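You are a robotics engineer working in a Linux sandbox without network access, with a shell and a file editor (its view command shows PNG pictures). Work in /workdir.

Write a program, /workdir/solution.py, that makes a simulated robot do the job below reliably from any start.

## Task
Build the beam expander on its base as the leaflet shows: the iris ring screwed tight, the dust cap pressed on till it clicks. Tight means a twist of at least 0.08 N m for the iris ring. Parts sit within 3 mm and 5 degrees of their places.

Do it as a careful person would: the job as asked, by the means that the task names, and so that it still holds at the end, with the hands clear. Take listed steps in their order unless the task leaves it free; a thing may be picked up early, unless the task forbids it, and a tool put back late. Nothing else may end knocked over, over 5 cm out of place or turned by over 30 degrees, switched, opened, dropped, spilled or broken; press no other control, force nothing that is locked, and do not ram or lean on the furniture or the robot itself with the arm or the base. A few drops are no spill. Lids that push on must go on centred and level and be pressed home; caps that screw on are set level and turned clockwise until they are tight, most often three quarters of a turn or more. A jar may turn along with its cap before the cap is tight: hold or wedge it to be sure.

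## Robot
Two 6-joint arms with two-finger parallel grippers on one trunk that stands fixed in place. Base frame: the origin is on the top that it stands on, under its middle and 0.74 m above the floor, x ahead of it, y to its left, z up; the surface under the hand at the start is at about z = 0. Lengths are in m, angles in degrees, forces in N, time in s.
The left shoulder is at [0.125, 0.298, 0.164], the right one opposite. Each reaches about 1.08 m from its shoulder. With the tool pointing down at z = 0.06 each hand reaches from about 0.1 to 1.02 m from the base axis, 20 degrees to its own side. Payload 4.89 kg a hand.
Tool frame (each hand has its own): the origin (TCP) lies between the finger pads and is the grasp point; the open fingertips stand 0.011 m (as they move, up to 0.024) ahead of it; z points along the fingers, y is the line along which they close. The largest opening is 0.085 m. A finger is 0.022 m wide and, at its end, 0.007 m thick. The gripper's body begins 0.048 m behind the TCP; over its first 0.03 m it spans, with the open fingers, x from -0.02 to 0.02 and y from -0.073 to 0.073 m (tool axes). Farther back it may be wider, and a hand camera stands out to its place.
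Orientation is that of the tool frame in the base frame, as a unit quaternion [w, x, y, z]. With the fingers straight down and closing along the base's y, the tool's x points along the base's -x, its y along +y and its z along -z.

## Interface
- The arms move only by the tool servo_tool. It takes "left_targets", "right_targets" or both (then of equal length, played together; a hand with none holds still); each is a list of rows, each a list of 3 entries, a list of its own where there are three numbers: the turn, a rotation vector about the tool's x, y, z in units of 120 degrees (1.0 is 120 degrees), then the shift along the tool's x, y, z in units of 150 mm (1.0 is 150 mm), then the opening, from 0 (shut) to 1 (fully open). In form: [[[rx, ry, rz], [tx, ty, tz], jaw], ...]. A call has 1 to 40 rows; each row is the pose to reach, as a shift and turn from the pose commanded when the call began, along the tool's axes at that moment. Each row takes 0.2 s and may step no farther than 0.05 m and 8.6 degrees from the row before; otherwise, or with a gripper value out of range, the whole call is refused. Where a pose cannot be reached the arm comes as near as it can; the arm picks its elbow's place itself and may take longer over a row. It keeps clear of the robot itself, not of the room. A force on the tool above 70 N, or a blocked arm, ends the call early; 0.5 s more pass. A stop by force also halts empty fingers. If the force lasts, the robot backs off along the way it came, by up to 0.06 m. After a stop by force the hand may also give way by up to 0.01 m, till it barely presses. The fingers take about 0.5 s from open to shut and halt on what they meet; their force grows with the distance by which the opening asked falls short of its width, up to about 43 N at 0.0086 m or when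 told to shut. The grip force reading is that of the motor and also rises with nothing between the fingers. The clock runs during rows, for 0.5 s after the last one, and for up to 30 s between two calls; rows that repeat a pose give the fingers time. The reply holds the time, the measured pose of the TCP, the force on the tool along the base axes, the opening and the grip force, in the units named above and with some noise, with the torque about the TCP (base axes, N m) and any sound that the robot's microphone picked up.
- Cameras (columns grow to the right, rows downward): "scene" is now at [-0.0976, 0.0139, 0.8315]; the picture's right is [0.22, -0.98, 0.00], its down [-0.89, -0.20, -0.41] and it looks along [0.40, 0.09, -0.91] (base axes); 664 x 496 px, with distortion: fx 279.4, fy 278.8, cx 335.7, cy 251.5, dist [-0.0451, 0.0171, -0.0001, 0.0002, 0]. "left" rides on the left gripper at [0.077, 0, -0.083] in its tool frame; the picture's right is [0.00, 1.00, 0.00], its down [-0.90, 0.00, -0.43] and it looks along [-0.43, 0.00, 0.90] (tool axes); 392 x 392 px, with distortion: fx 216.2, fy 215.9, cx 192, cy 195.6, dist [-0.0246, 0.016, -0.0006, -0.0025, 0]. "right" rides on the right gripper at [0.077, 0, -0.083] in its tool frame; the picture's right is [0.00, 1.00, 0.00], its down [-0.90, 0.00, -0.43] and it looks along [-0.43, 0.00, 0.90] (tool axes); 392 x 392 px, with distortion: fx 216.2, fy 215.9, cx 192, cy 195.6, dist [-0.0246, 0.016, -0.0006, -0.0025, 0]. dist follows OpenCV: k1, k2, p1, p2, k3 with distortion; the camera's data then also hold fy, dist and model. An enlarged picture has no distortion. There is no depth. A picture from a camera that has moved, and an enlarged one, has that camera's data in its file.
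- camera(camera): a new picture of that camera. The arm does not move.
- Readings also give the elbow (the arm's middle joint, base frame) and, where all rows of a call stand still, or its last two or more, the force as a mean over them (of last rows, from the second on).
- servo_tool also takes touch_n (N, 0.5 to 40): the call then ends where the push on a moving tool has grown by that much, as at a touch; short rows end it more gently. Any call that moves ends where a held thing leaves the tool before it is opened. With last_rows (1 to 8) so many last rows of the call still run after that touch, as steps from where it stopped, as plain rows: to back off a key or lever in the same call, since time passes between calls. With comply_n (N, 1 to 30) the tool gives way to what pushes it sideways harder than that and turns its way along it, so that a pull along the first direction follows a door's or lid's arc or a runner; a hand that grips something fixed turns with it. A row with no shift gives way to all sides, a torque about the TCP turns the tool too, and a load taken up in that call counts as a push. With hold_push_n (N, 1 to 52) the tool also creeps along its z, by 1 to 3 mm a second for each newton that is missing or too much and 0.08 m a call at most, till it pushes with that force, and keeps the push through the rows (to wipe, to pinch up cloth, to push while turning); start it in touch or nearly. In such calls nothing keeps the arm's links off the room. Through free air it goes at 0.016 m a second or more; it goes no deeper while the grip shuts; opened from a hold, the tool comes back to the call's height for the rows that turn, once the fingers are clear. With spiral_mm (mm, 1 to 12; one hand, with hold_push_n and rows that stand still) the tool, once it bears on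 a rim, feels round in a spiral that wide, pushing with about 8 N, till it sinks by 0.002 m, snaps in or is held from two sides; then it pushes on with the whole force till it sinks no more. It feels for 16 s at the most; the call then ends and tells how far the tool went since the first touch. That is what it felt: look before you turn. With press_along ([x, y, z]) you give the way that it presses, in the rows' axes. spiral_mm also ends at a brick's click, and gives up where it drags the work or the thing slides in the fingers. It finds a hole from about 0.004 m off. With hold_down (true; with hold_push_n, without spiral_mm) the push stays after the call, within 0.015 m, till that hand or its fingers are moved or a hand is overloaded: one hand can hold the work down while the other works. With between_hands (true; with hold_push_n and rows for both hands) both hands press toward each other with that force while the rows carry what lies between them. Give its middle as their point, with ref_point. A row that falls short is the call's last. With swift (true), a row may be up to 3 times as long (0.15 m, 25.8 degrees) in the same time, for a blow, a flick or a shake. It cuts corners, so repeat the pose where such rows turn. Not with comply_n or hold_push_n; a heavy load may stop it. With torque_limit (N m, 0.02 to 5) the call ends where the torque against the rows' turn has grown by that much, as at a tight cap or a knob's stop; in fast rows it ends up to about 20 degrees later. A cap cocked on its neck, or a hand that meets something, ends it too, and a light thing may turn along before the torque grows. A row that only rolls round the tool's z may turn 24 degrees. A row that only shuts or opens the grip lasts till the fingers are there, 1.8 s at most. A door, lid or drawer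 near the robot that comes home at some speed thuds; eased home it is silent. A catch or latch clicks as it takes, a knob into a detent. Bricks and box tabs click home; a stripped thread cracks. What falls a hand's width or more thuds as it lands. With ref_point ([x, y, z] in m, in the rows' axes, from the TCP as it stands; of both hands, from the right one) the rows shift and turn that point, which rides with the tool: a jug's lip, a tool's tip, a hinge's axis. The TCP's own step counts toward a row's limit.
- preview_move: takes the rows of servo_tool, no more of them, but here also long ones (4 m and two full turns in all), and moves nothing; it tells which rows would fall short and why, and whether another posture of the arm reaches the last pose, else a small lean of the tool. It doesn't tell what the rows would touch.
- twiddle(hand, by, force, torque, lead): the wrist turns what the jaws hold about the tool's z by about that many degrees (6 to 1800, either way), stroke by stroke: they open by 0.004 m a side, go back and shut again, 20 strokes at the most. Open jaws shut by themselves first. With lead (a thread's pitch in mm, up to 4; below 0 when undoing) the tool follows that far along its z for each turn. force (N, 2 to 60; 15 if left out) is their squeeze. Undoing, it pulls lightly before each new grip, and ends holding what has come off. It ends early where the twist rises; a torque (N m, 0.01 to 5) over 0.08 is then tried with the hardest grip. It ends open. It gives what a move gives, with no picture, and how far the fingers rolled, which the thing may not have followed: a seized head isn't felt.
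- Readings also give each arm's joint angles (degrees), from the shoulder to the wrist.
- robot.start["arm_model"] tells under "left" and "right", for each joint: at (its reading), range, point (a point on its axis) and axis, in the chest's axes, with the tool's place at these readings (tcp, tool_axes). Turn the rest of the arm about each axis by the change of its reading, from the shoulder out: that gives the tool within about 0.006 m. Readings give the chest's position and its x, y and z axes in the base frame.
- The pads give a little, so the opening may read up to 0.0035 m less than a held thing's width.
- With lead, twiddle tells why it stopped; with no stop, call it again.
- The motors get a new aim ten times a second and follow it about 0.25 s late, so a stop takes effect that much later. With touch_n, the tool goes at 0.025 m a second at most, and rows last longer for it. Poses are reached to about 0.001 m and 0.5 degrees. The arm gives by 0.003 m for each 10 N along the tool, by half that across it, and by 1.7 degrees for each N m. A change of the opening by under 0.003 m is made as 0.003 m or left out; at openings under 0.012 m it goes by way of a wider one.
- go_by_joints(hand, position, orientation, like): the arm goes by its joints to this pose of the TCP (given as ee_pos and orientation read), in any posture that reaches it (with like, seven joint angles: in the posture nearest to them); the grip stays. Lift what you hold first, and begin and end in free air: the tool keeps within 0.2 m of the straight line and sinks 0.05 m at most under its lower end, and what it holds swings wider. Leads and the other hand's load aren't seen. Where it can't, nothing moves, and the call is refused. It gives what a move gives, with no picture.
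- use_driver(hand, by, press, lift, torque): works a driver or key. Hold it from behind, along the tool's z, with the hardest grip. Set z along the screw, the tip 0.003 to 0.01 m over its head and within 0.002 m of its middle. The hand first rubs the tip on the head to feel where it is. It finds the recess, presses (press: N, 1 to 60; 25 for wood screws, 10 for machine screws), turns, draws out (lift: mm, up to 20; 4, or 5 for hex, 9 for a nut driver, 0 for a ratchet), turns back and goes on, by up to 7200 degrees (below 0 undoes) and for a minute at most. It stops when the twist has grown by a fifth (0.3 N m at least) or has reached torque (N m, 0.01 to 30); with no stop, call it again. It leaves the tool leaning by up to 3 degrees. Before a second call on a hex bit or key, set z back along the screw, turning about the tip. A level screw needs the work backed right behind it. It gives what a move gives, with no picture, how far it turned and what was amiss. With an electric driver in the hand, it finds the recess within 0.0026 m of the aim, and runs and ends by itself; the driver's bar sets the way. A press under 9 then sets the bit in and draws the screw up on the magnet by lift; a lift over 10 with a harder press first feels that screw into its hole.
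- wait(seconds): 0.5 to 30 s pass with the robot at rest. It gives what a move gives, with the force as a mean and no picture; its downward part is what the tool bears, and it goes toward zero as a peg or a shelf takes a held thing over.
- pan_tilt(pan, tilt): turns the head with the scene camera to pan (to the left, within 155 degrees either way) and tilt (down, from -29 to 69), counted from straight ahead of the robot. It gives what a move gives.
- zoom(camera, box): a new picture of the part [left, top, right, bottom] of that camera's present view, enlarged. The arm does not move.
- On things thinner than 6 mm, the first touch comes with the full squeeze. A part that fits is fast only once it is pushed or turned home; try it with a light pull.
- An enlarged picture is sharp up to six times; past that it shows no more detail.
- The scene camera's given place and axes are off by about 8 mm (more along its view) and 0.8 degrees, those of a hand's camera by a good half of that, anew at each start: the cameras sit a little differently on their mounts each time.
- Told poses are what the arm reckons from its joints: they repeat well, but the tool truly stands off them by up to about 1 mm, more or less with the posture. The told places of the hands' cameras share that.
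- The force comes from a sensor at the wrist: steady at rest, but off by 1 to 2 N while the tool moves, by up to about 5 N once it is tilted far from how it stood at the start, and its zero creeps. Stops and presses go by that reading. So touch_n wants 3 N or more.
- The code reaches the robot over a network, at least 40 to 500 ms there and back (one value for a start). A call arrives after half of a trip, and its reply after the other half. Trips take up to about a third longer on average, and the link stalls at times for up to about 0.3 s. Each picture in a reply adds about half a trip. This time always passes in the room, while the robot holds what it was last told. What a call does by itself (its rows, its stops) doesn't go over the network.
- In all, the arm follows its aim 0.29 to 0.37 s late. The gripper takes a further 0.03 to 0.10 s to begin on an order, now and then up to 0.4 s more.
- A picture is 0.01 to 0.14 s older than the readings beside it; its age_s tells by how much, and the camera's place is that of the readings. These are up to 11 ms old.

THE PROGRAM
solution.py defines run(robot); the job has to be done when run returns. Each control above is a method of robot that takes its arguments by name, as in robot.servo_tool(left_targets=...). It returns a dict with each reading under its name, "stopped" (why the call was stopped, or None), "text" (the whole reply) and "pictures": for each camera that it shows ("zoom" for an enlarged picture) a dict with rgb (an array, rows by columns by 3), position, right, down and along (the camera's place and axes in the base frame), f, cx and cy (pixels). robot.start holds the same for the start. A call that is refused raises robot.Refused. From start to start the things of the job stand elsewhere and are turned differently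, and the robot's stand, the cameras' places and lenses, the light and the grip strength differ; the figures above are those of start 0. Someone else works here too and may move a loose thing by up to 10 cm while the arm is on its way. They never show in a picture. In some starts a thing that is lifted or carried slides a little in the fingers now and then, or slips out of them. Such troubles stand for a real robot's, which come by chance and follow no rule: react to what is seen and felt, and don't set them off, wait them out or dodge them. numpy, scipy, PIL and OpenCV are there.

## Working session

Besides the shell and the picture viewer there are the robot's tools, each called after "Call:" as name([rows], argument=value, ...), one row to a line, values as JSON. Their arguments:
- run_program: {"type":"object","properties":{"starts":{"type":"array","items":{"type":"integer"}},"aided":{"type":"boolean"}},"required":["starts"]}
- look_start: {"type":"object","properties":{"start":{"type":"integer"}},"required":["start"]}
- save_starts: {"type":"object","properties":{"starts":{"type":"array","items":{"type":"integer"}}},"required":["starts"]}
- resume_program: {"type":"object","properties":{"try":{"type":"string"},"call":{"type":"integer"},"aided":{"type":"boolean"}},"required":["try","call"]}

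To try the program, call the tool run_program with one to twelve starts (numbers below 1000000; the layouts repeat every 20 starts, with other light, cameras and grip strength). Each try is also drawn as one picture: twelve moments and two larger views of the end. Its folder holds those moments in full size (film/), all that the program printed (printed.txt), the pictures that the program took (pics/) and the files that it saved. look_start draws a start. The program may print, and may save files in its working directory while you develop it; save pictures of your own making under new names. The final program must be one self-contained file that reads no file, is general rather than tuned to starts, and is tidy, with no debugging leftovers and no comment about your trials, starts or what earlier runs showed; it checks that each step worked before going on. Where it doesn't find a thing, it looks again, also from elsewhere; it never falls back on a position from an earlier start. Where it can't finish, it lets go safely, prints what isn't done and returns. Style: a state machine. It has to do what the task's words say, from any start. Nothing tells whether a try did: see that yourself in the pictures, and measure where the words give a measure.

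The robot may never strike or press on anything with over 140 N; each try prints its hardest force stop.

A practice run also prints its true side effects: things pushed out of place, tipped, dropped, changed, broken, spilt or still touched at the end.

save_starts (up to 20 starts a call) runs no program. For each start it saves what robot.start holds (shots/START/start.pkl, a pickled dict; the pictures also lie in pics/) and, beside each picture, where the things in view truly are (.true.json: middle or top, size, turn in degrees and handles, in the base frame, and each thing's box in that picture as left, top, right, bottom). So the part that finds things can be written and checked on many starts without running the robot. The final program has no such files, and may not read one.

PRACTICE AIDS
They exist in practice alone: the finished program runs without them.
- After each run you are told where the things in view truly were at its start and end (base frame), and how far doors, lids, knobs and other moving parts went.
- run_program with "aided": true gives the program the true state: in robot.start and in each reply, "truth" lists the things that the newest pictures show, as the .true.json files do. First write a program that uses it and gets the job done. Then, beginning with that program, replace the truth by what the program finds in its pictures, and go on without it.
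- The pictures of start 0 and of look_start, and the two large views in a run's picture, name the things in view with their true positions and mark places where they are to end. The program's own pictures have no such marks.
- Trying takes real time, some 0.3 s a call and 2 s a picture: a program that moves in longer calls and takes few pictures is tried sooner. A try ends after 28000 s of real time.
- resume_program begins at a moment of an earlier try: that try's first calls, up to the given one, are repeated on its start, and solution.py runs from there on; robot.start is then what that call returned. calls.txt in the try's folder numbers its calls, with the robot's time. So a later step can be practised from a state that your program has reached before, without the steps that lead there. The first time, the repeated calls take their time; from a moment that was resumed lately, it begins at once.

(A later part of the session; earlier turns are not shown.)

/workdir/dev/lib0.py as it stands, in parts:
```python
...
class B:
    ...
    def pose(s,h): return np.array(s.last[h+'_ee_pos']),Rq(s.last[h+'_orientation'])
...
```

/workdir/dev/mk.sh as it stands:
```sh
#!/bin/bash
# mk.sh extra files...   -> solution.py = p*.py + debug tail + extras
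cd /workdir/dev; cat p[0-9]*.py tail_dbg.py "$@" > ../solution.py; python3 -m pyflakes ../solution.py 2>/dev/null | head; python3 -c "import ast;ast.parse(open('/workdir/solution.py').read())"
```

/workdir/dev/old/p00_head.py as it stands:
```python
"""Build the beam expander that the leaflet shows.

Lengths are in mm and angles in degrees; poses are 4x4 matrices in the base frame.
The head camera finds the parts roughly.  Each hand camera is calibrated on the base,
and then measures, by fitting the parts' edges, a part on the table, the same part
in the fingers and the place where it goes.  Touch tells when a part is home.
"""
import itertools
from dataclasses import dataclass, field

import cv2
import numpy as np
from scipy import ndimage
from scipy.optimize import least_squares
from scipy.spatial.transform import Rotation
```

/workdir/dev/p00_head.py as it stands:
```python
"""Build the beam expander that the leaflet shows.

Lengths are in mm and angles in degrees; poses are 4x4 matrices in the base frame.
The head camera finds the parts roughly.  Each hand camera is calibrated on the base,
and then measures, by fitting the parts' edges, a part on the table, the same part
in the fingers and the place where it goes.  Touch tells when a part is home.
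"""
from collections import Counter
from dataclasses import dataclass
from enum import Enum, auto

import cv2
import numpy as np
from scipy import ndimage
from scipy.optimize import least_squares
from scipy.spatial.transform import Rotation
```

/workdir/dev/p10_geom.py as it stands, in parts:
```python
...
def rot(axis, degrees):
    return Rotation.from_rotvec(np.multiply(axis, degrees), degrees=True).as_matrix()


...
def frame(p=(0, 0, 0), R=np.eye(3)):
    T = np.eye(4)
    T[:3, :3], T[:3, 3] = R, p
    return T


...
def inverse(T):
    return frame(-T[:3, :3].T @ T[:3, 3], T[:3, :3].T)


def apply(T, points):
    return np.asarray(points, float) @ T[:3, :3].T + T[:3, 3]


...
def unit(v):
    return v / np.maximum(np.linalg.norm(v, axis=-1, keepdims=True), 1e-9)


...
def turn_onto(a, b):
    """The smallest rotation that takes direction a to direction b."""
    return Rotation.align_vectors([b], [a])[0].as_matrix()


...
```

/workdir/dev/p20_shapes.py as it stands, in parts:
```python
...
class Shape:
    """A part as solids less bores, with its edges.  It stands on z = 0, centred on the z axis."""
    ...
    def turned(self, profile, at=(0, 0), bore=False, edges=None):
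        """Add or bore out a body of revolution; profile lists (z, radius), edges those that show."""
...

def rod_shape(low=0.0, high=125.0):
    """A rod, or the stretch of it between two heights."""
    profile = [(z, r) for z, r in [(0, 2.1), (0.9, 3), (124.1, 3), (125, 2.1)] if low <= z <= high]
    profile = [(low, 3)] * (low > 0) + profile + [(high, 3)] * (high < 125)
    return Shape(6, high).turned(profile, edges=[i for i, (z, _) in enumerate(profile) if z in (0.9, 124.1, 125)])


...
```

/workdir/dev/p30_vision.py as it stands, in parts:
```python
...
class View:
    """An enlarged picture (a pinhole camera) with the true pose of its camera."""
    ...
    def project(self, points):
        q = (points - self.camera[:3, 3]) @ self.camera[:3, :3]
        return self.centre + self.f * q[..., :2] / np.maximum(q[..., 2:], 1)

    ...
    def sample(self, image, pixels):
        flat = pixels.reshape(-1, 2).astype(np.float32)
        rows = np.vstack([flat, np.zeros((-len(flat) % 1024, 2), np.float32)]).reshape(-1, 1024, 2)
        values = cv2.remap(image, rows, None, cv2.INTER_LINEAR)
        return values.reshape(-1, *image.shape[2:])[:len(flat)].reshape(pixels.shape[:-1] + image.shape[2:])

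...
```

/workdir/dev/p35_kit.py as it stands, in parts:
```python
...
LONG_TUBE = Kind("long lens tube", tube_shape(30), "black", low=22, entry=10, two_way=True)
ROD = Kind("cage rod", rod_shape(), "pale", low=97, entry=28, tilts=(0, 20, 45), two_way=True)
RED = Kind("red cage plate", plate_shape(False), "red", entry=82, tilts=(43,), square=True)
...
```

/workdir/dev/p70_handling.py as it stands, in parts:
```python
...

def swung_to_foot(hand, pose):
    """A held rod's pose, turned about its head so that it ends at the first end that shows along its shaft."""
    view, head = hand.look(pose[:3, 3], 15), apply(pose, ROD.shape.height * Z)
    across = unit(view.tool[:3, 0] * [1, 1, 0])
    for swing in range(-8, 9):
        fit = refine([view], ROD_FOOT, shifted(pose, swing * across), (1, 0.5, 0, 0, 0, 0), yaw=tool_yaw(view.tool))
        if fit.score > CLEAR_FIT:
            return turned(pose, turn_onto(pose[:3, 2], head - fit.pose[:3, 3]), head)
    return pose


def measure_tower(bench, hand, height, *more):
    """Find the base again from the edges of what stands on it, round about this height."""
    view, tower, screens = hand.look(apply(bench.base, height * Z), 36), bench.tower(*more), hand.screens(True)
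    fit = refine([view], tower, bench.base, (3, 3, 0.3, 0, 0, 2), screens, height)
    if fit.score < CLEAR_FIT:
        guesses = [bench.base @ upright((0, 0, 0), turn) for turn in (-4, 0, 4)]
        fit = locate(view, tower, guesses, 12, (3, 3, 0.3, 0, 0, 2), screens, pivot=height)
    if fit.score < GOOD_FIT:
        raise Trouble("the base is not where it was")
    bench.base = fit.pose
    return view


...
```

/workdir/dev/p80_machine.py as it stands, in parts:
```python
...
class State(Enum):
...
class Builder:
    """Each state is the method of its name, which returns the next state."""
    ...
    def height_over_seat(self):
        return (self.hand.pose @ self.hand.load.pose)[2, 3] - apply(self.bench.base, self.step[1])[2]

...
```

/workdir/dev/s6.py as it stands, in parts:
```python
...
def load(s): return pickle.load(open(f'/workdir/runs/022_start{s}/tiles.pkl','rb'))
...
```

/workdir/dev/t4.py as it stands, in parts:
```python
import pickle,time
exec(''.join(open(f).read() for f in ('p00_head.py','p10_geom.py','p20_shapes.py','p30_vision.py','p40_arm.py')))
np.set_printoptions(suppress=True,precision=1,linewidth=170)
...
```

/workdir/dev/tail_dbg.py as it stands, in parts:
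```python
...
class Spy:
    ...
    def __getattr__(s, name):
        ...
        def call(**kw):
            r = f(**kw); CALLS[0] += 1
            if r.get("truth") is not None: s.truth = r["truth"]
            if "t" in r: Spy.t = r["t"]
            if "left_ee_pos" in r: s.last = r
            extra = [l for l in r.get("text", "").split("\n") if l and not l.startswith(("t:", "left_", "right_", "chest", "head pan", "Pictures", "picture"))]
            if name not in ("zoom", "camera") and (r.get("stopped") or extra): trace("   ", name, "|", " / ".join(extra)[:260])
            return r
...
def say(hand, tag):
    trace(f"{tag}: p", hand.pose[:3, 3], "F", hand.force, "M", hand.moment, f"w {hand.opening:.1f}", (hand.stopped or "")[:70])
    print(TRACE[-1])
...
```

View /workdir/pics/foot.png

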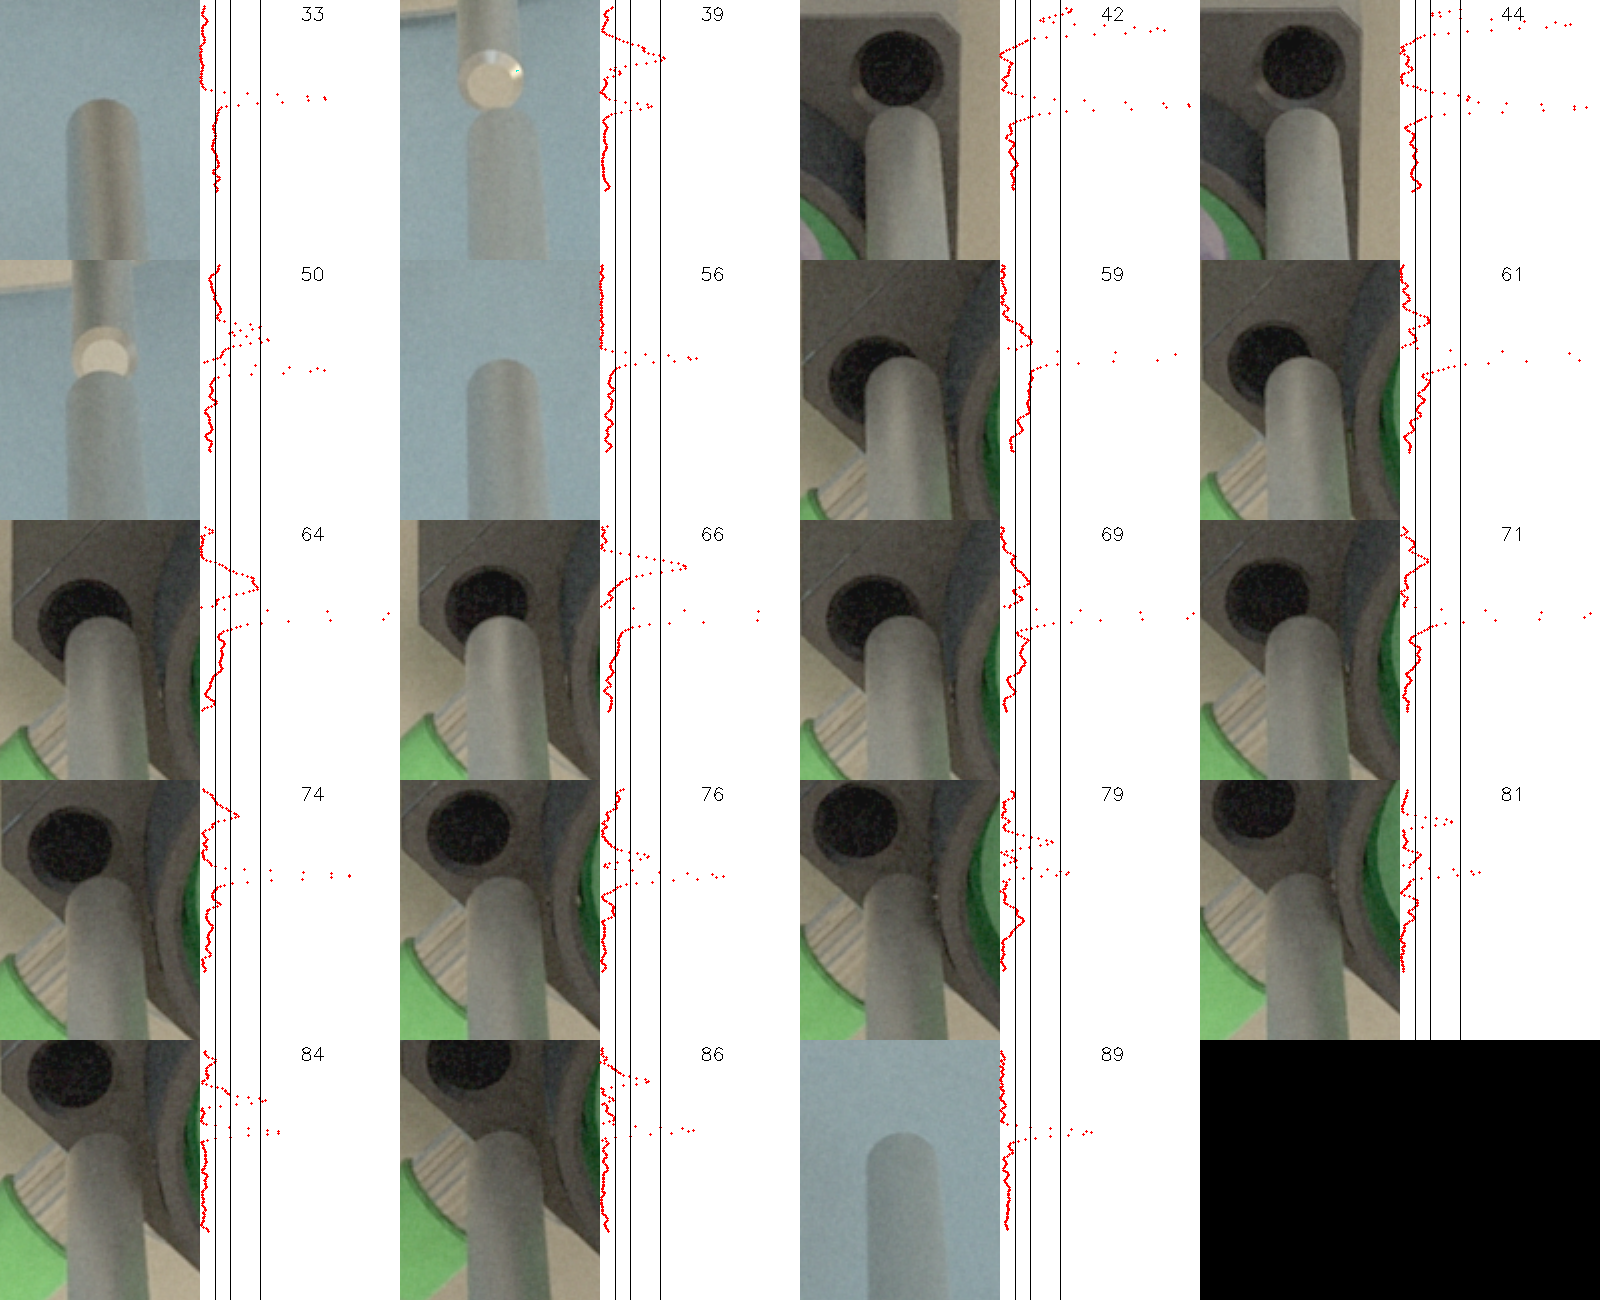

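```bash
cd /workdir/dev && python3 - <<'E'
s=open('p70_handling.py').read()
old=s[s.index("def swung_to_foot"):s.index("def measure_tower")]
new='''def swung_to_foot(hand, pose):
    """A held rod's pose, turned about its head so that it ends at the first rim that shows along its shaft."""
    foot, head = pose[:3, 3], apply(pose, ROD.shape.height * Z)
    view = hand.look(foot, 15)
    near = unit((view.camera[:3, 3] - foot) * [1, 1, 0])
    rim = np.array([rot(Z, turn) @ near for turn in range(-60, 61, 10)])
    feet = foot + np.outer(np.arange(-8, 8, 0.1), near)
    inner, outer = (view.sample(view.lifted, view.project(feet[:, None] + radius * rim + 0.9 * Z)).mean(1)
                    for radius in (2.7, 3.3))
    steps = ndimage.gaussian_filter1d(np.linalg.norm(outer - inner, axis=1), 1)
    peaks = find_peaks(steps, prominence=max(6, steps.max() / 5))[0]
    return turned(pose, turn_onto(pose[:3, 2], head - feet[peaks[0]]), head) if len(peaks) else pose


'''
s=s.replace(old,new)
open('p70_handling.py','w').write(s)
s=open('p00_head.py').read()
s=s.replace("from scipy.spatial","from scipy.signal import find_peaks\nfrom scipy.spatial")
open('p00_head.py','w').write(s)
s=open('p20_shapes.py').read()
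old=s[s.index("def rod_shape"):]
new='''def rod_shape():
    return Shape(6, 125).turned([(0, 2.1), (0.9, 3), (124.1, 3), (125, 2.1)], edges=[1, 2, 3])


ROD_HEAD = Shape(6, 125).turned([(119, 3), (124.1, 3), (125, 2.1)], edges=[1, 2])
'''
s=s.replace(old,new)
open('p20_shapes.py','w').write(s)
s=open('p35_kit.py').read()
s=s.replace("tilts=(0, 20, 45)","tilts=(0, 15, 30, 55)")
open('p35_kit.py','w').write(s)
E
cat > f3.py <<'E'
import glob,pickle,sys
for f in sorted(glob.glob('/workdir/dev/p[0-9]*.py')): exec(open(f).read())
np.set_printoptions(suppress=True,precision=2,linewidth=250)
L=pickle.load(open('/workdir/runs/024_start18/log.pkl','rb'))
def V(l): return View(dict(rgb=l['rgb'],f=l['f'],cx=l['centre'][0],cy=l['centre'][1]),l['camera'],l['tool'])
for i,l in enumerate(L):
    if 'ROD_FOOT' in l['fits']:
        hp=L[i-1]['fits']['ROD_HEAD'][1]; head=apply(hp,125*Z); pose=frame(head+125*l["tool"][:3,2],l["tool"][:3,:3]@rot(Y,180))
        class H:
            def look(s,*a): return V(l)
        print(i,apply(inverse(l['tool']),swung_to_foot(H(),pose)[:3,3]),end=' | ')
E
python3 f3.py; cat plan_test.py; time python3 plan_test.py $(seq 0 19) 2>&1 | tail -30
```

```text
33 [ -0.65   0.02 121.9 ] | 39 [ -1.05   0.06 121.56] | 42 [ -0.94   0.08 121.58] | 44 [ -1.02   0.08 121.6 ] | 50 [ -1.24   0.05 121.3 ] | 56 [ -0.08   0.05 121.96] | 59 [  0.13   0.03 121.89] | 61 [  0.15   0.02 121.88] | 64 [  0.27   0.03 121.86] | 66 [  0.28   0.02 121.85] | 69 [  0.3    0.01 121.81] | 71 [  0.31   0.01 121.8 ] | 74 [  0.53  -0.   121.76] | 76 [  0.45  -0.   121.76] | 79 [ -3.62   0.36 121.63] | 81 [  0.87  -0.02 121.66] | 84 [  0.88  -0.04 121.61] | 86 [  0.99  -0.06 121.62] | 89 [  0.91  -0.06 121.62] | from off import *
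import sys,time
g=load_code(); globals().update(g)
KINDS={k.name:k for k,_ in STEPS}
import re
def truth_of(k):
    F=Fake(k); return F,F.start['truth']
EXTRA={7:[('gold waveplate cell',None)],11:[('iris ring',(218,-457))],18:[('short lens tube',(283,416))]}
LEAF={0:(460,148),1:(496,-28),2:(532,-56),6:(460,-61),9:(500,4),11:(495,23),13:(490,30),15:(524,-116),17:(518,-44),18:(482,89),7:(441,-67)}
def fake_go(self,legs,step):
    for b,rf in legs:
        bad=[T for T in self.path(self.aim,b,step,round_foot=rf) if not self.reaches(T)]
        if bad: print('      unreachable on way',self.side,len(bad),bad[0][:3,3],self.aim[:3,3],b[:3,3])
        self.aim=self.pose=b
    self.parked=False
Hand.follow=fake_go
def setup(k):
    F,T=truth_of(k); b=Bench(F); rods=[]
    for t in T:
        c=1000*np.array(t['centre']); P=upright((c[0],c[1],1000*t['foot_top_z'][0]),t['yaw'])
        if t['name'].startswith('fibre'): b.base=P
        elif t['name'] in KINDS:
            b.loose.append(Part(KINDS[t['name']],P))
            if t['name']=='cage rod': rods.append(c)
    for n,p in EXTRA.get(k,[]):
        if p: b.loose.append(Part(KINDS[n],upright((*p,0))))
    rods=np.array(rods); b.stand=Part(STAND,upright(rods.mean(0)*[1,1,0],heading(rods[-1]-rods[0])))
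    if k in LEAF:
        x,y=LEAF[k]; b.backdrop=[(x+back,y+dy,16,min(2*(back+16),270)) for dy in range(-216,217,24) for back in range(16,170,22)]
    return b
if __name__=='__main__':
  for k in map(int,sys.argv[1:]):
    b=setup(k); out=[]; t0=time.time()
    for h in b.hands: h.park()
    for kind,seat in STEPS:
        if not any(p.kind is kind for p in b.loose): b.built.append(Part(kind,upright(seat))); out.append('-'); continue
        for _ in range(4):
            m=plan_move(b,kind,seat)
            if not m: out.append('NONE '+kind.name); break
            h=m.hand; b.use(h); h.asked_opening=kind.shape.width+10
            try:
                b.travel(h,m.viewpoint); r=b.room(h,[m.grasp],h.asked_opening,b.posts(m.part)); h.go(m.grasp); h.load=Part(kind,inverse(m.grasp)@m.part.pose); b.loose.remove(m.part); h.go(shifted(m.grasp,45*Z))
                tag=f"{kind.name[:4]}:{h.side[0]}{tool_tilt(m.grasp):.0f}/{r:.0f}"
                if m.seating:
                    h.load.pose=squared_up(kind,h.load.pose); r2,poses=best_seating(b,h,kind,seat,h.load.pose); b.travel(h,poses[2],margin=9); h.load=None; out.append(tag+f"/{r2:.0f}"); break
                poses=putting_down(b,h,m.last_tilt); b.travel(h,poses[1]); b.loose.append(Part(kind,poses[0]@h.load.pose)); h.load=None; out.append(tag+f" RELAY{poses[0][:2,3].round()}")
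            except Trouble as e:
                out.append(f'TROUBLE {kind.name} {e}'); h.load=None; break
        b.built.append(Part(kind,upright(seat)))
    print(k,' '.join(out),f'{time.time()-t0:.0f}s')
0 gree:l0/75/16 shor:l0/23/16 cage:l0/19/16 cage:l0/17/15 cage:l0/19/15 cage:l0/74/7 red :l43/35/15 gold:l0/57/16 long:r0/22/15 blue:r0/70/15 purp:r0/82/15 shor:r0/29/15 silv:l0/53/16 iris:l0/37/16 dust:l0/67/16 15s
1 gree:r0/26/16 shor:r0/25/16 cage:r0/18/16 cage:r0/18/15 cage:r0/18/15 cage:r0/74/8 red :r43/20/16 gold:l0/53/16 long:l0/21/16 blue:l0/25/16 purp:l0/48/16 shor:l0/66/16 silv:r0/67/15 iris:r0/19/16 dust:r0/52/16 16s
2 gree:l0/38/16 shor:l0/61/16 cage:l0/17/16 cage:l0/18/15 cage:l0/18/15 cage:l0/74/8 red :l43/28/14 gold:l0/59/15 long:l0/60/15 blue:l0/53/15 purp:l0/20/15 shor:l0/11/15 silv:l0/28/15 iris:l0/70/16 dust:l0/66/16 18s
3 gree:r0/21/16 shor:r0/52/16 cage:r0/18/16 cage:r0/19/15 cage:r0/18/16 cage:r15/75/9 red :r43/23/16 gold:r0/24/16 long:r0/27/16 blue:l0/77/16 purp:l0/72/16 shor:l0/17/16 silv:l0/25/16 iris:l0/20/16 dust:l0/44/16 13s
4 gree:r35/24 RELAY[ 399. -147.] gree:r0/64/16 shor:r0/56/16 cage:r0/18/16 cage:r0/18/15 cage:r0/18/15 cage:r0/74/8 red :r43/23/16 gold:l0/31/15 long:l0/17/15 blue:l0/28/15 purp:l0/31/15 shor:l0/7/15 silv:l0/21/15 iris:l0/15/16 dust:l0/18/16 14s
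5 gree:l0/51/16 shor:l0/47/16 cage:l0/18/16 cage:l0/18/15 cage:l0/18/15 cage:l0/74/8 red :l43/52/16 gold:l0/24/15 long:r0/82/15 blue:r0/52/15 purp:r0/19/15 shor:r0/37/15 silv:r0/65/15 iris:r0/48/16 dust:r0/21/16 13s
6 - shor:r0/57/16 cage:r0/18/16 cage:r0/18/16 cage:r0/18/15 cage:r0/74/7 red :r43/17/15 gold:l0/18/16 long:r0/31/16 blue:r0/32/16 purp:r0/20/16 shor:r35/15 RELAY[199.  68.] shor:r0/47/16 silv:l0/23/16 iris:l0/68/16 dust:l0/39/16 16s
7 gree:r0/35/16 shor:r0/47/16 cage:r0/17/16 cage:r0/18/16 cage:r0/18/15 cage:r0/74/7 red :r43/43/16 - long:r0/33/16 blue:r20/19 RELAY[332. -51.] blue:r0/41/16 purp:r0/43/16 shor:r0/15/16 silv:r0/55/16 iris:l0/38/16 dust:l0/18/16 17s
8 gree:l0/37/16 shor:l0/63/16 cage:l0/19/16 cage:l0/18/15 cage:l0/18/15 cage:l0/74/8 red :l43/71/16 gold:l0/24/15 long:l0/23/15 blue:l0/31/15 purp:l0/15/15 shor:r0/69/15 silv:r0/45/15 iris:r0/52/16 dust:r0/23/16 11s
9 gree:r0/52/16 shor:r0/35/16 cage:r0/18/16 cage:r0/18/16 cage:r0/18/15 cage:r0/74/7 red :r43/31/16 gold:r0/19/16 long:r0/36/16 blue:r0/83/16 purp:r0/31/16 shor:r0/21/16 silv:r0/31/16 iris:l0/58/16 dust:l0/20/16 14s
10 gree:r0/37/16 shor:r0/23/16 cage:r0/18/16 cage:r0/18/15 cage:r0/66/15 cage:r0/74/8 red :r43/18/16 gold:r0/35/15 long:r0/35/15 blue:r20/51 RELAY[337. -69.] blue:r0/35/15 purp:r0/82/15 shor:r0/15/15 silv:r0/27/15 iris:r0/37/16 dust:r0/63/16 12s
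11 gree:r0/76/16 shor:r0/33/16 cage:r0/18/16 cage:r0/18/16 cage:r0/18/15 cage:r0/60/8 red :l43/70/15 gold:l0/19/15 long:l0/64/15 blue:l0/25/15 purp:l0/38/15 shor:l0/34/15 silv:l0/25/15 iris:r35/42 RELAY[352. -84.] iris:r0/24/16 dust:r0/67/16 15s
12 gree:l0/60/16 shor:l0/16/16 cage:l0/18/16 cage:l0/17/16 cage:l0/18/15 cage:l15/75/9 red :l43/47/16 gold:l0/18/16 long:l0/48/16 blue:l0/76/16 purp:l0/77/16 shor:l0/20/16 silv:l0/19/16 iris:l0/76/16 dust:l0/69/16 13s
13 gree:r0/33/16 shor:r0/19/16 cage:r0/17/16 cage:r0/37/16 cage:r0/18/15 cage:r0/74/7 red :r43/21/16 gold:r0/17/16 long:r0/42/16 blue:l0/59/16 purp:l0/64/16 shor:r0/44/16 silv:r0/65/16 iris:r0/83/16 dust:r0/21/16 16s
14 gree:r0/37/16 shor:r0/28/16 cage:r0/18/16 cage:r0/17/16 cage:r0/68/15 cage:r0/74/7 red :r43/31/16 gold:r0/23/16 long:r0/25/16 blue:r0/28/16 purp:r0/77/16 shor:r0/25/16 silv:r0/48/16 iris:l0/45/16 dust:l0/60/16 13s
15 gree:r0/56/16 shor:r0/42/16 cage:r0/18/16 cage:r0/18/15 cage:r0/18/16 cage:r0/62/7 red :r43/37/16 gold:r0/21/16 long:r20/68 RELAY[274. -57.] long:r0/32/16 blue:r0/44/16 purp:r0/53/16 shor:r0/75/16 silv:r0/61/16 iris:r0/83/16 dust:r0/83/16 18s
16 gree:r0/57/16 shor:r0/33/16 cage:r0/18/16 cage:r0/19/15 cage:r0/18/16 cage:r0/74/7 red :l43/17/16 gold:l0/41/15 long:l0/27/15 blue:l0/64/15 purp:l0/78/15 shor:l0/21/15 silv:l0/22/15 iris:l0/53/16 dust:l0/77/16 14s
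17 gree:l20/21 RELAY[244.  41.] gree:l0/38/16 shor:l0/36/16 cage:l0/18/16 cage:l0/17/16 cage:l0/18/15 cage:l0/74/7 red :l43/19/15 gold:l0/31/16 long:l0/34/16 blue:l0/65/16 purp:l0/53/16 shor:l0/20/16 silv:r0/28/15 iris:r0/61/16 dust:r0/21/16 20s
18 gree:r0/36/16 shor:r0/36/16 cage:r0/17/16 cage:r0/36/15 cage:r0/18/16 cage:r0/74/7 red :r43/20/16 gold:r0/51/16 long:r0/14/16 blue:l0/66/16 purp:l0/76/16 shor:l0/29/16 silv:r0/64/16 iris:r0/83/16 dust:r35/13 RELAY[ 323. -117.] dust:r0/71/16 18s
19 gree:l0/41/16 shor:l0/30/16 cage:l0/18/16 cage:l0/18/15 cage:l0/19/15 cage:l0/74/8 red :l43/26/16 gold:r0/39/15 long:r0/49/15 blue:r0/28/15 purp:r0/31/15 shor:r0/76/15 silv:r0/26/15 iris:r0/49/16 dust:r0/7/16 13s
real	4m59.752s
user	4m56.588s
sys	0m0.452s
```

```bash
cd /workdir/dev && cat > y1.py <<'E'
def _screw(self):
    say(self.hand, "iris touched"); print("over seat", self.height_over_seat()); return State.DONE
Builder.screw = _screw
E
sed -i 's/"Pictures", "picture"))\]/"Pictures", "picture")) and "joints allow" not in l]/' tail_dbg.py && ./mk.sh y1.py
```

```text
(no output)
```

Call:
run_program(starts=[18], aided=true)

```text
start 18: the program ran to its end; ended at 657 s after 297 calls; force stops 0; side effects: none; picture: runs/025_start18/film.png
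truly, at the start (base frame, m): fibre port base middle [0.28, 0.045, 0.027], turned -20.0 degrees; cage rod middle [0.371, 0.257, 0.067], turned -86.0 degrees; cage rod middle [0.373, 0.223, 0.067], turned -86.0 degrees; cage rod middle [0.376, 0.189, 0.067], turned -86.0 degrees; cage rod middle [0.378, 0.156, 0.067], turned -86.0 degrees; green lens cell middle [0.298, -0.24, 0.007], turned -107.0 degrees; red cage plate middle [0.399, -0.074, 0.006], turned 105.0 degrees; gold waveplate cell middle [0.226, -0.156, 0.007], turned -147.0 degrees; long lens tube middle [0.532, -0.21, 0.015], turned 79.0 degrees; blue cage plate middle [0.214, -0.268, 0.006], turned 14.0 degrees; purple lens cell middle [0.326, -0.16, 0.007], turned 30.0 degrees; short lens tube middle [0.301, 0.174, 0.008], turned -66.0 degrees; silver end plate middle [0.174, 0.205, 0.01], turned -124.0 degrees; iris ring middle [0.385, -0.268, 0.011], turned -80.0 degrees; dust cap middle [0.112, 0.009, 0.007], turned 3.0 degrees; expander leaflet middle [0.578, 0.089, 0.133], turned -91.0 degrees
truly, at the end (base frame, m): fibre port base middle [0.28, 0.045, 0.027], turned -20.0 degrees; cage rod middle [0.289, 0.026, 0.089], turned -50.0 degrees; cage rod middle [0.261, 0.036, 0.089], turned -125.0 degrees; cage rod middle [0.271, 0.064, 0.089], turned -155.0 degrees; short lens tube middle [0.189, 0.38, 0.008], turned -110.0 degrees; red cage plate middle [0.28, 0.045, 0.075], turned 70.0 degrees; long lens tube middle [0.281, 0.045, 0.097], turned -151.0 degrees; blue cage plate middle [0.28, 0.045, 0.118], turned 70.0 degrees; purple lens cell middle [0.28, 0.045, 0.126], turned 70.0 degrees; silver end plate middle [0.174, 0.205, 0.01], turned -124.0 degrees; iris ring middle [0.385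, -0.268, 0.011], turned -80.0 degrees; dust cap middle [0.112, 0.009, 0.007], turned 3.0 degrees
PICK: the fingers did not get the short lens tube
RECOVER: the right arm fell short of its goal
RECOVER: the right arm fell short of its goal
RECOVER: the right arm fell short of its goal
RECOVER: the right arm fell short of its goal
RECOVER: the right arm fell short of its goal
RECOVER: the right arm fell short of its goal
RECOVER: the right arm fell short of its goal
RECOVER: the right arm fell short of its goal
RECOVER: the right arm fell short of its goal
RECOVER: the right arm fell short of its goal
not done: short lens tube
not done: silver end plate
not done: iris ring
not done: dust cap
FINISH: the right arm fell short of its goal
calls 297 looks 81
```

```bash
cd /workdir/runs/025_start18 && grep -v "feel False" trace.txt | cut -c1-200 | sed -n '/PLAN 2 /,$p' | grep -v "servo_tool | stopped in row" | head -150
```

```text
[99 t212] PLAN 2 cage rod right
[99 t212]     move right [379.29 193.22  66.5 ] pitch 0 yaw 79 tilt 0 0 seat cpu 3.3
[99 t212] PICK 2 cage rod right
[107 t229] CARRY 2 cage rod right
[110 t232]     load moved [1.59 0.04 0.04] [ 0.04 -0.73 -0.  ] mid in tool [-0.86  0.   58.35]
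[111 t232]     tower moved [-0.16 -0.16  0.01] -0.01
[113 t236] INSERT 2 cage rod right
[114 t243]     feel True to goal [ 0.28 -0.19  4.48] F [-0.2  0.   1.5]
[116 t247] CHECK 2 cage rod right
[118 t249] PLAN 3 cage rod right
[118 t249]     move right [381.91 158.54  66.5 ] pitch 0 yaw 49 tilt 0 0 seat cpu 2.2
[118 t249] PICK 3 cage rod right
[126 t263] CARRY 3 cage rod right
[129 t268]     load moved [ 0.58  0.02 -0.02] [ 0.01 -0.27  0.  ] mid in tool [-0.19  0.01 58.82]
[130 t268]     tower moved [ 0.5  -0.23 -0.12] -0.1
[132 t273] INSERT 3 cage rod right
[134 t285]     feel True to goal [0.01 0.7  3.83] F [0.1 0.  1.4]
[136 t290] CHECK 3 cage rod right
[138 t292] PLAN 4 cage rod right
[138 t292]     move right [376.51 227.87  66.5 ] pitch 0 yaw -251 tilt 0 0 seat cpu 1.4
[138 t292] PICK 4 cage rod right
[146 t308] CARRY 4 cage rod right
[149 t313]     load moved [0.89 0.05 0.13] [ 0.03 -0.41 -0.  ] mid in tool [-0.01  0.02 59.17]
[150 t313]     tower moved [-0.28  0.22  0.14] -0.05
[152 t317] INSERT 4 cage rod right
[154 t329]     feel True to goal [0.36 0.13 3.95] F [ 0.2 -0.6  1.4]
[156 t334] CHECK 4 cage rod right
[158 t336] PLAN 5 cage rod right
[158 t336]     move right [373.66 262.5   66.49] pitch 0 yaw -11 tilt 0 0 seat cpu 0.8
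[158 t336] PICK 5 cage rod right
[166 t350] CARRY 5 cage rod right
[169 t355]     load moved [ 0.39 -0.    0.47] [ 0.01 -0.18  0.  ] mid in tool [-0.18 -0.01 58.35]
[170 t355]     tower moved [0.25 0.   0.24] 0.03
[172 t359] INSERT 5 cage rod right
[174 t371]     feel True to goal [-0.1   0.45  3.72] F [-0.3 -0.2  1.1]
[176 t377] CHECK 5 cage rod right
[178 t379] PLAN 6 red cage plate right
[178 t379]     move right [403.1  -77.29   6.35] pitch 0 yaw -255 tilt 43 43 seat cpu 0.2
[178 t379] PICK 6 red cage plate right
[186 t394] CARRY 6 red cage plate right
[188 t398]     load moved [-0.1  -0.04 -0.05] [-0.06 -0.13 -0.01] mid in tool [-0.96 -0.03 26.56]
[189 t398]     tower moved [ 0.27  0.21 -0.17] -0.1
[191 t404] INSERT 6 red cage plate right
[193 t415]     feel True to goal [0.2  0.06 3.91] F [-2.  -2.   1.8]
[195 t419] CHECK 6 red cage plate right
[197 t422]     tower moved [ 0.5  -0.17  0.04] 0.13
[197 t422] PLAN 7 gold waveplate cell right
[197 t422]     move right [ 224.55 -160.48    7.  ] pitch 0 yaw 30 tilt 0 0 seat cpu 0.8
[197 t422] PICK 7 gold waveplate cell right
[205 t436] CARRY 7 gold waveplate cell right
[207 t441]     load moved [ 0.21 -0.06 -0.5 ] [-0.21 -0.38 -0.  ] mid in tool [-0.12 -0.04 27.03]
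[208 t441]     tower moved [-0.25 -0.08 -0.08] -0.01
[210 t446] LET_IN 7 gold waveplate cell right
[213 t455] CHECK 7 gold waveplate cell right
[215 t457]     tower moved [-0.75  0.26 -0.21] -0.2
[215 t457] PLAN 8 long lens tube right
[215 t457]     move right [ 540.92 -216.44   15.  ] pitch 0 yaw -60 tilt 0 0 seat cpu 0.8
[215 t457] PICK 8 long lens tube right
[223 t472] CARRY 8 long lens tube right
[225 t479]     load moved [-0.08 -0.01  0.19] [ 0.01 -0.23  0.  ] mid in tool [ 0.11 -0.01 30.85]
[226 t479]     tower moved [ 0.11  0.12 -0.11] 0.05
[228 t483] INSERT 8 long lens tube right
[229 t491]     feel True to goal [ 0.51 -0.07  3.75] F [-0.1 -0.8  0.9]
[231 t495] CHECK 8 long lens tube right
[233 t496]     tower moved [-0.02 -0.24  0.18] -0.01
[233 t496] PLAN 9 blue cage plate right
[233 t496]     move left [ 212.04 -274.13    6.35] pitch 0 yaw -77 tilt 0 0 seat cpu 0.1
[233 t496] PICK 9 blue cage plate right
[245 t533] CARRY 9 blue cage plate left
[247 t540]     load moved [-0.07  0.03 -0.63] [ 0.31 -0.02 -0.17] mid in tool [ 0.76 -0.   18.66]
[248 t540]     tower moved [-0.14  0.06  0.06] 0.21
[250 t545] INSERT 9 blue cage plate left
[251 t551]     feel True to goal [-0.12 -0.74  3.36] F [ 1.3  0.1 -0.4]
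[253 t555] CHECK 9 blue cage plate left
[255 t557]     tower moved [-0.23 -0.69 -0.22] -0.02
[255 t557] PLAN 10 purple lens cell left
[255 t557]     move left [ 326.8  -164.01    7.  ] pitch 0 yaw -60 tilt 0 0 seat cpu 0.8
[255 t557] PICK 10 purple lens cell left
[263 t571] CARRY 10 purple lens cell left
[265 t575]     load moved [ 0.1  -0.01 -0.38] [-0.15  0.11  0.  ] mid in tool [-0.77  0.01 23.44]
[266 t575]     tower moved [-0.22  0.45  0.17] -0.04
[268 t580] INSERT 10 purple lens cell left
[269 t584]     feel True to goal [ 0.62 -0.56  3.48] F [ 0.4  1.  -0.1]
[271 t588] CHECK 10 purple lens cell left
[273 t590]     tower moved [ 0.39 -0.35 -0.04] 0.09
[273 t590] PLAN 11 short lens tube left
[273 t590]     move right [283.42 424.44   7.5 ] pitch 0 yaw -30 tilt 0 0 seat cpu 0.4
[273 t590] PICK 11 short lens tube left
[285 t627]   TROUBLE Trouble('the fingers did not get the short lens tube') at [280.7 417.5  29. ]
[285 t627] RECOVER 11 short lens tube right
[286 t631]     servo_tool | right hand out of reach, approached as far as the arm can: row 19 (row 19: joint 3 at its end (1 is at the shoulder); short by 0.008 m and 0.0 degrees)
[286 t631]   TROUBLE Trouble('the right arm fell short of its goal') at [279.8 416.7 236.2]
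[286 t631] RECOVER 11 short lens tube right
[287 t632]   TROUBLE Trouble('the right arm fell short of its goal') at [278.7 416.7 237. ]
[287 t632] RECOVER 11 short lens tube right
[288 t634]   TROUBLE Trouble('the right arm fell short of its goal') at [277.6 416.7 236.6]
[288 t634] RECOVER 11 short lens tube right
[289 t635]   TROUBLE Trouble('the right arm fell short of its goal') at [277.6 416.7 236.6]
[289 t635] RECOVER 11 short lens tube right
[290 t636]   TROUBLE Trouble('the right arm fell short of its goal') at [276.9 416.4 237.8]
[290 t636] RECOVER 11 short lens tube right
[291 t638]   TROUBLE Trouble('the right arm fell short of its goal') at [276.9 416.4 237.8]
[291 t638] RECOVER 11 short lens tube right
[292 t639]   TROUBLE Trouble('the right arm fell short of its goal') at [276.9 416.4 237.8]
[292 t639] RECOVER 11 short lens tube right
[293 t640]   TROUBLE Trouble('the right arm fell short of its goal') at [276.6 416.3 238.9]
[293 t640] RECOVER 11 short lens tube right
[294 t642]   TROUBLE Trouble('the right arm fell short of its goal') at [275.6 416.4 238.6]
[294 t642] RECOVER 11 short lens tube right
[295 t643]   TROUBLE Trouble('the right arm fell short of its goal') at [275.6 416.4 238.6]
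[295 t643] FINISH 11 short lens tube right
[297 t657]   TROUBLE Trouble('the right arm fell short of its goal') at [-383.9 -729.   386.3]
```

View /workdir/runs/025_start18/film.png

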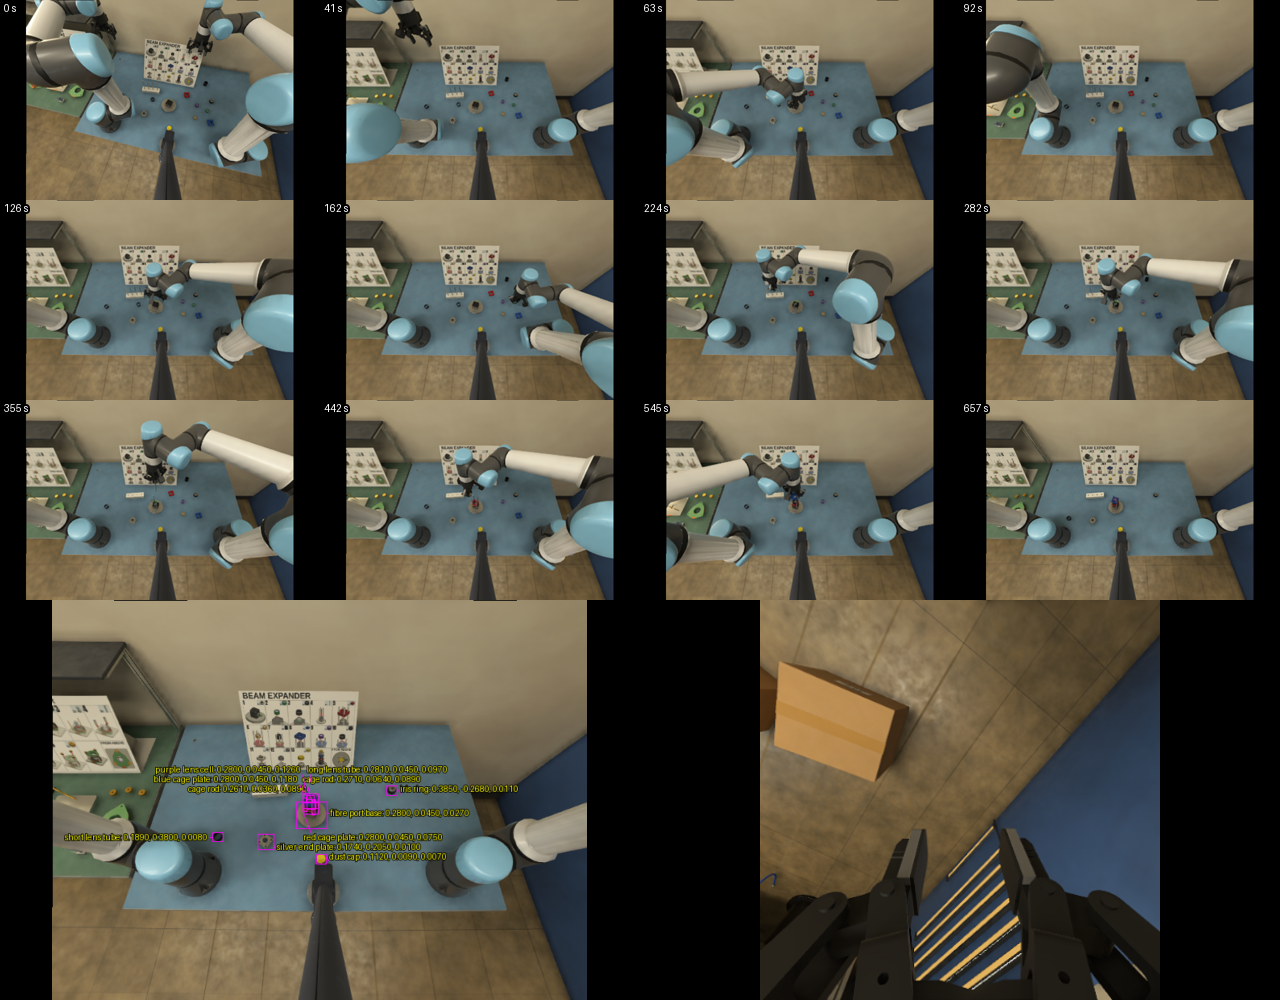

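```bash
cd /workdir/runs/025_start18 && ls over* && sed -n 272,290p calls.txt | cut -c1-160; python3 - <<'E'
import pickle,numpy as np
L=pickle.load(open('log.pkl','rb'))
for l in L[-3:]:
    print(l['call'],l['state'],{k:(round(v[0],2),v[1][:3,3].round(1)) for k,v in l['fits'].items()},[(t['centre']) for t in l['truth'] if t['name'].startswith('short')])
E
```

```text
over0.jpg
over1.jpg
over2.jpg
over3.jpg
272 589.6 s servo_tool
273 589.8 s zoom
274 599.4 s servo_tool
275 602.6 s servo_tool
276 609.9 s servo_tool
277 611.8 s servo_tool
278 617.6 s servo_tool
279 617.8 s zoom
280 619.4 s servo_tool
281 622.0 s servo_tool
282 622.2 s zoom
283 623.6 s servo_tool
284 625.1 s servo_tool
285 626.6 s servo_tool
286 631.3 s servo_tool
287 632.5 s servo_tool
288 633.8 s servo_tool
289 635.1 s servo_tool
290 636.3 s servo_tool
273 check {'tower': (np.float64(0.82), array([2.80e+02, 4.45e+01, 1.00e-01])), 'PURPLE': (np.float64(0.84), array([280. ,  44.4, 119.5]))} [[0.283, 0.416, 0.008], [0.28, 0.045, 0.061]]
279 pick {'SHORT_TUBE': (np.float64(0.89), array([2.826e+02, 4.167e+02, 2.000e-01]))} [[0.283, 0.416, 0.008], [0.28, 0.045, 0.061]]
282 pick {'SHORT_TUBE': (np.float64(0.46), array([2.826e+02, 4.167e+02, 3.000e-01]))} [[0.189, 0.38, 0.008], [0.28, 0.045, 0.061]]
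```

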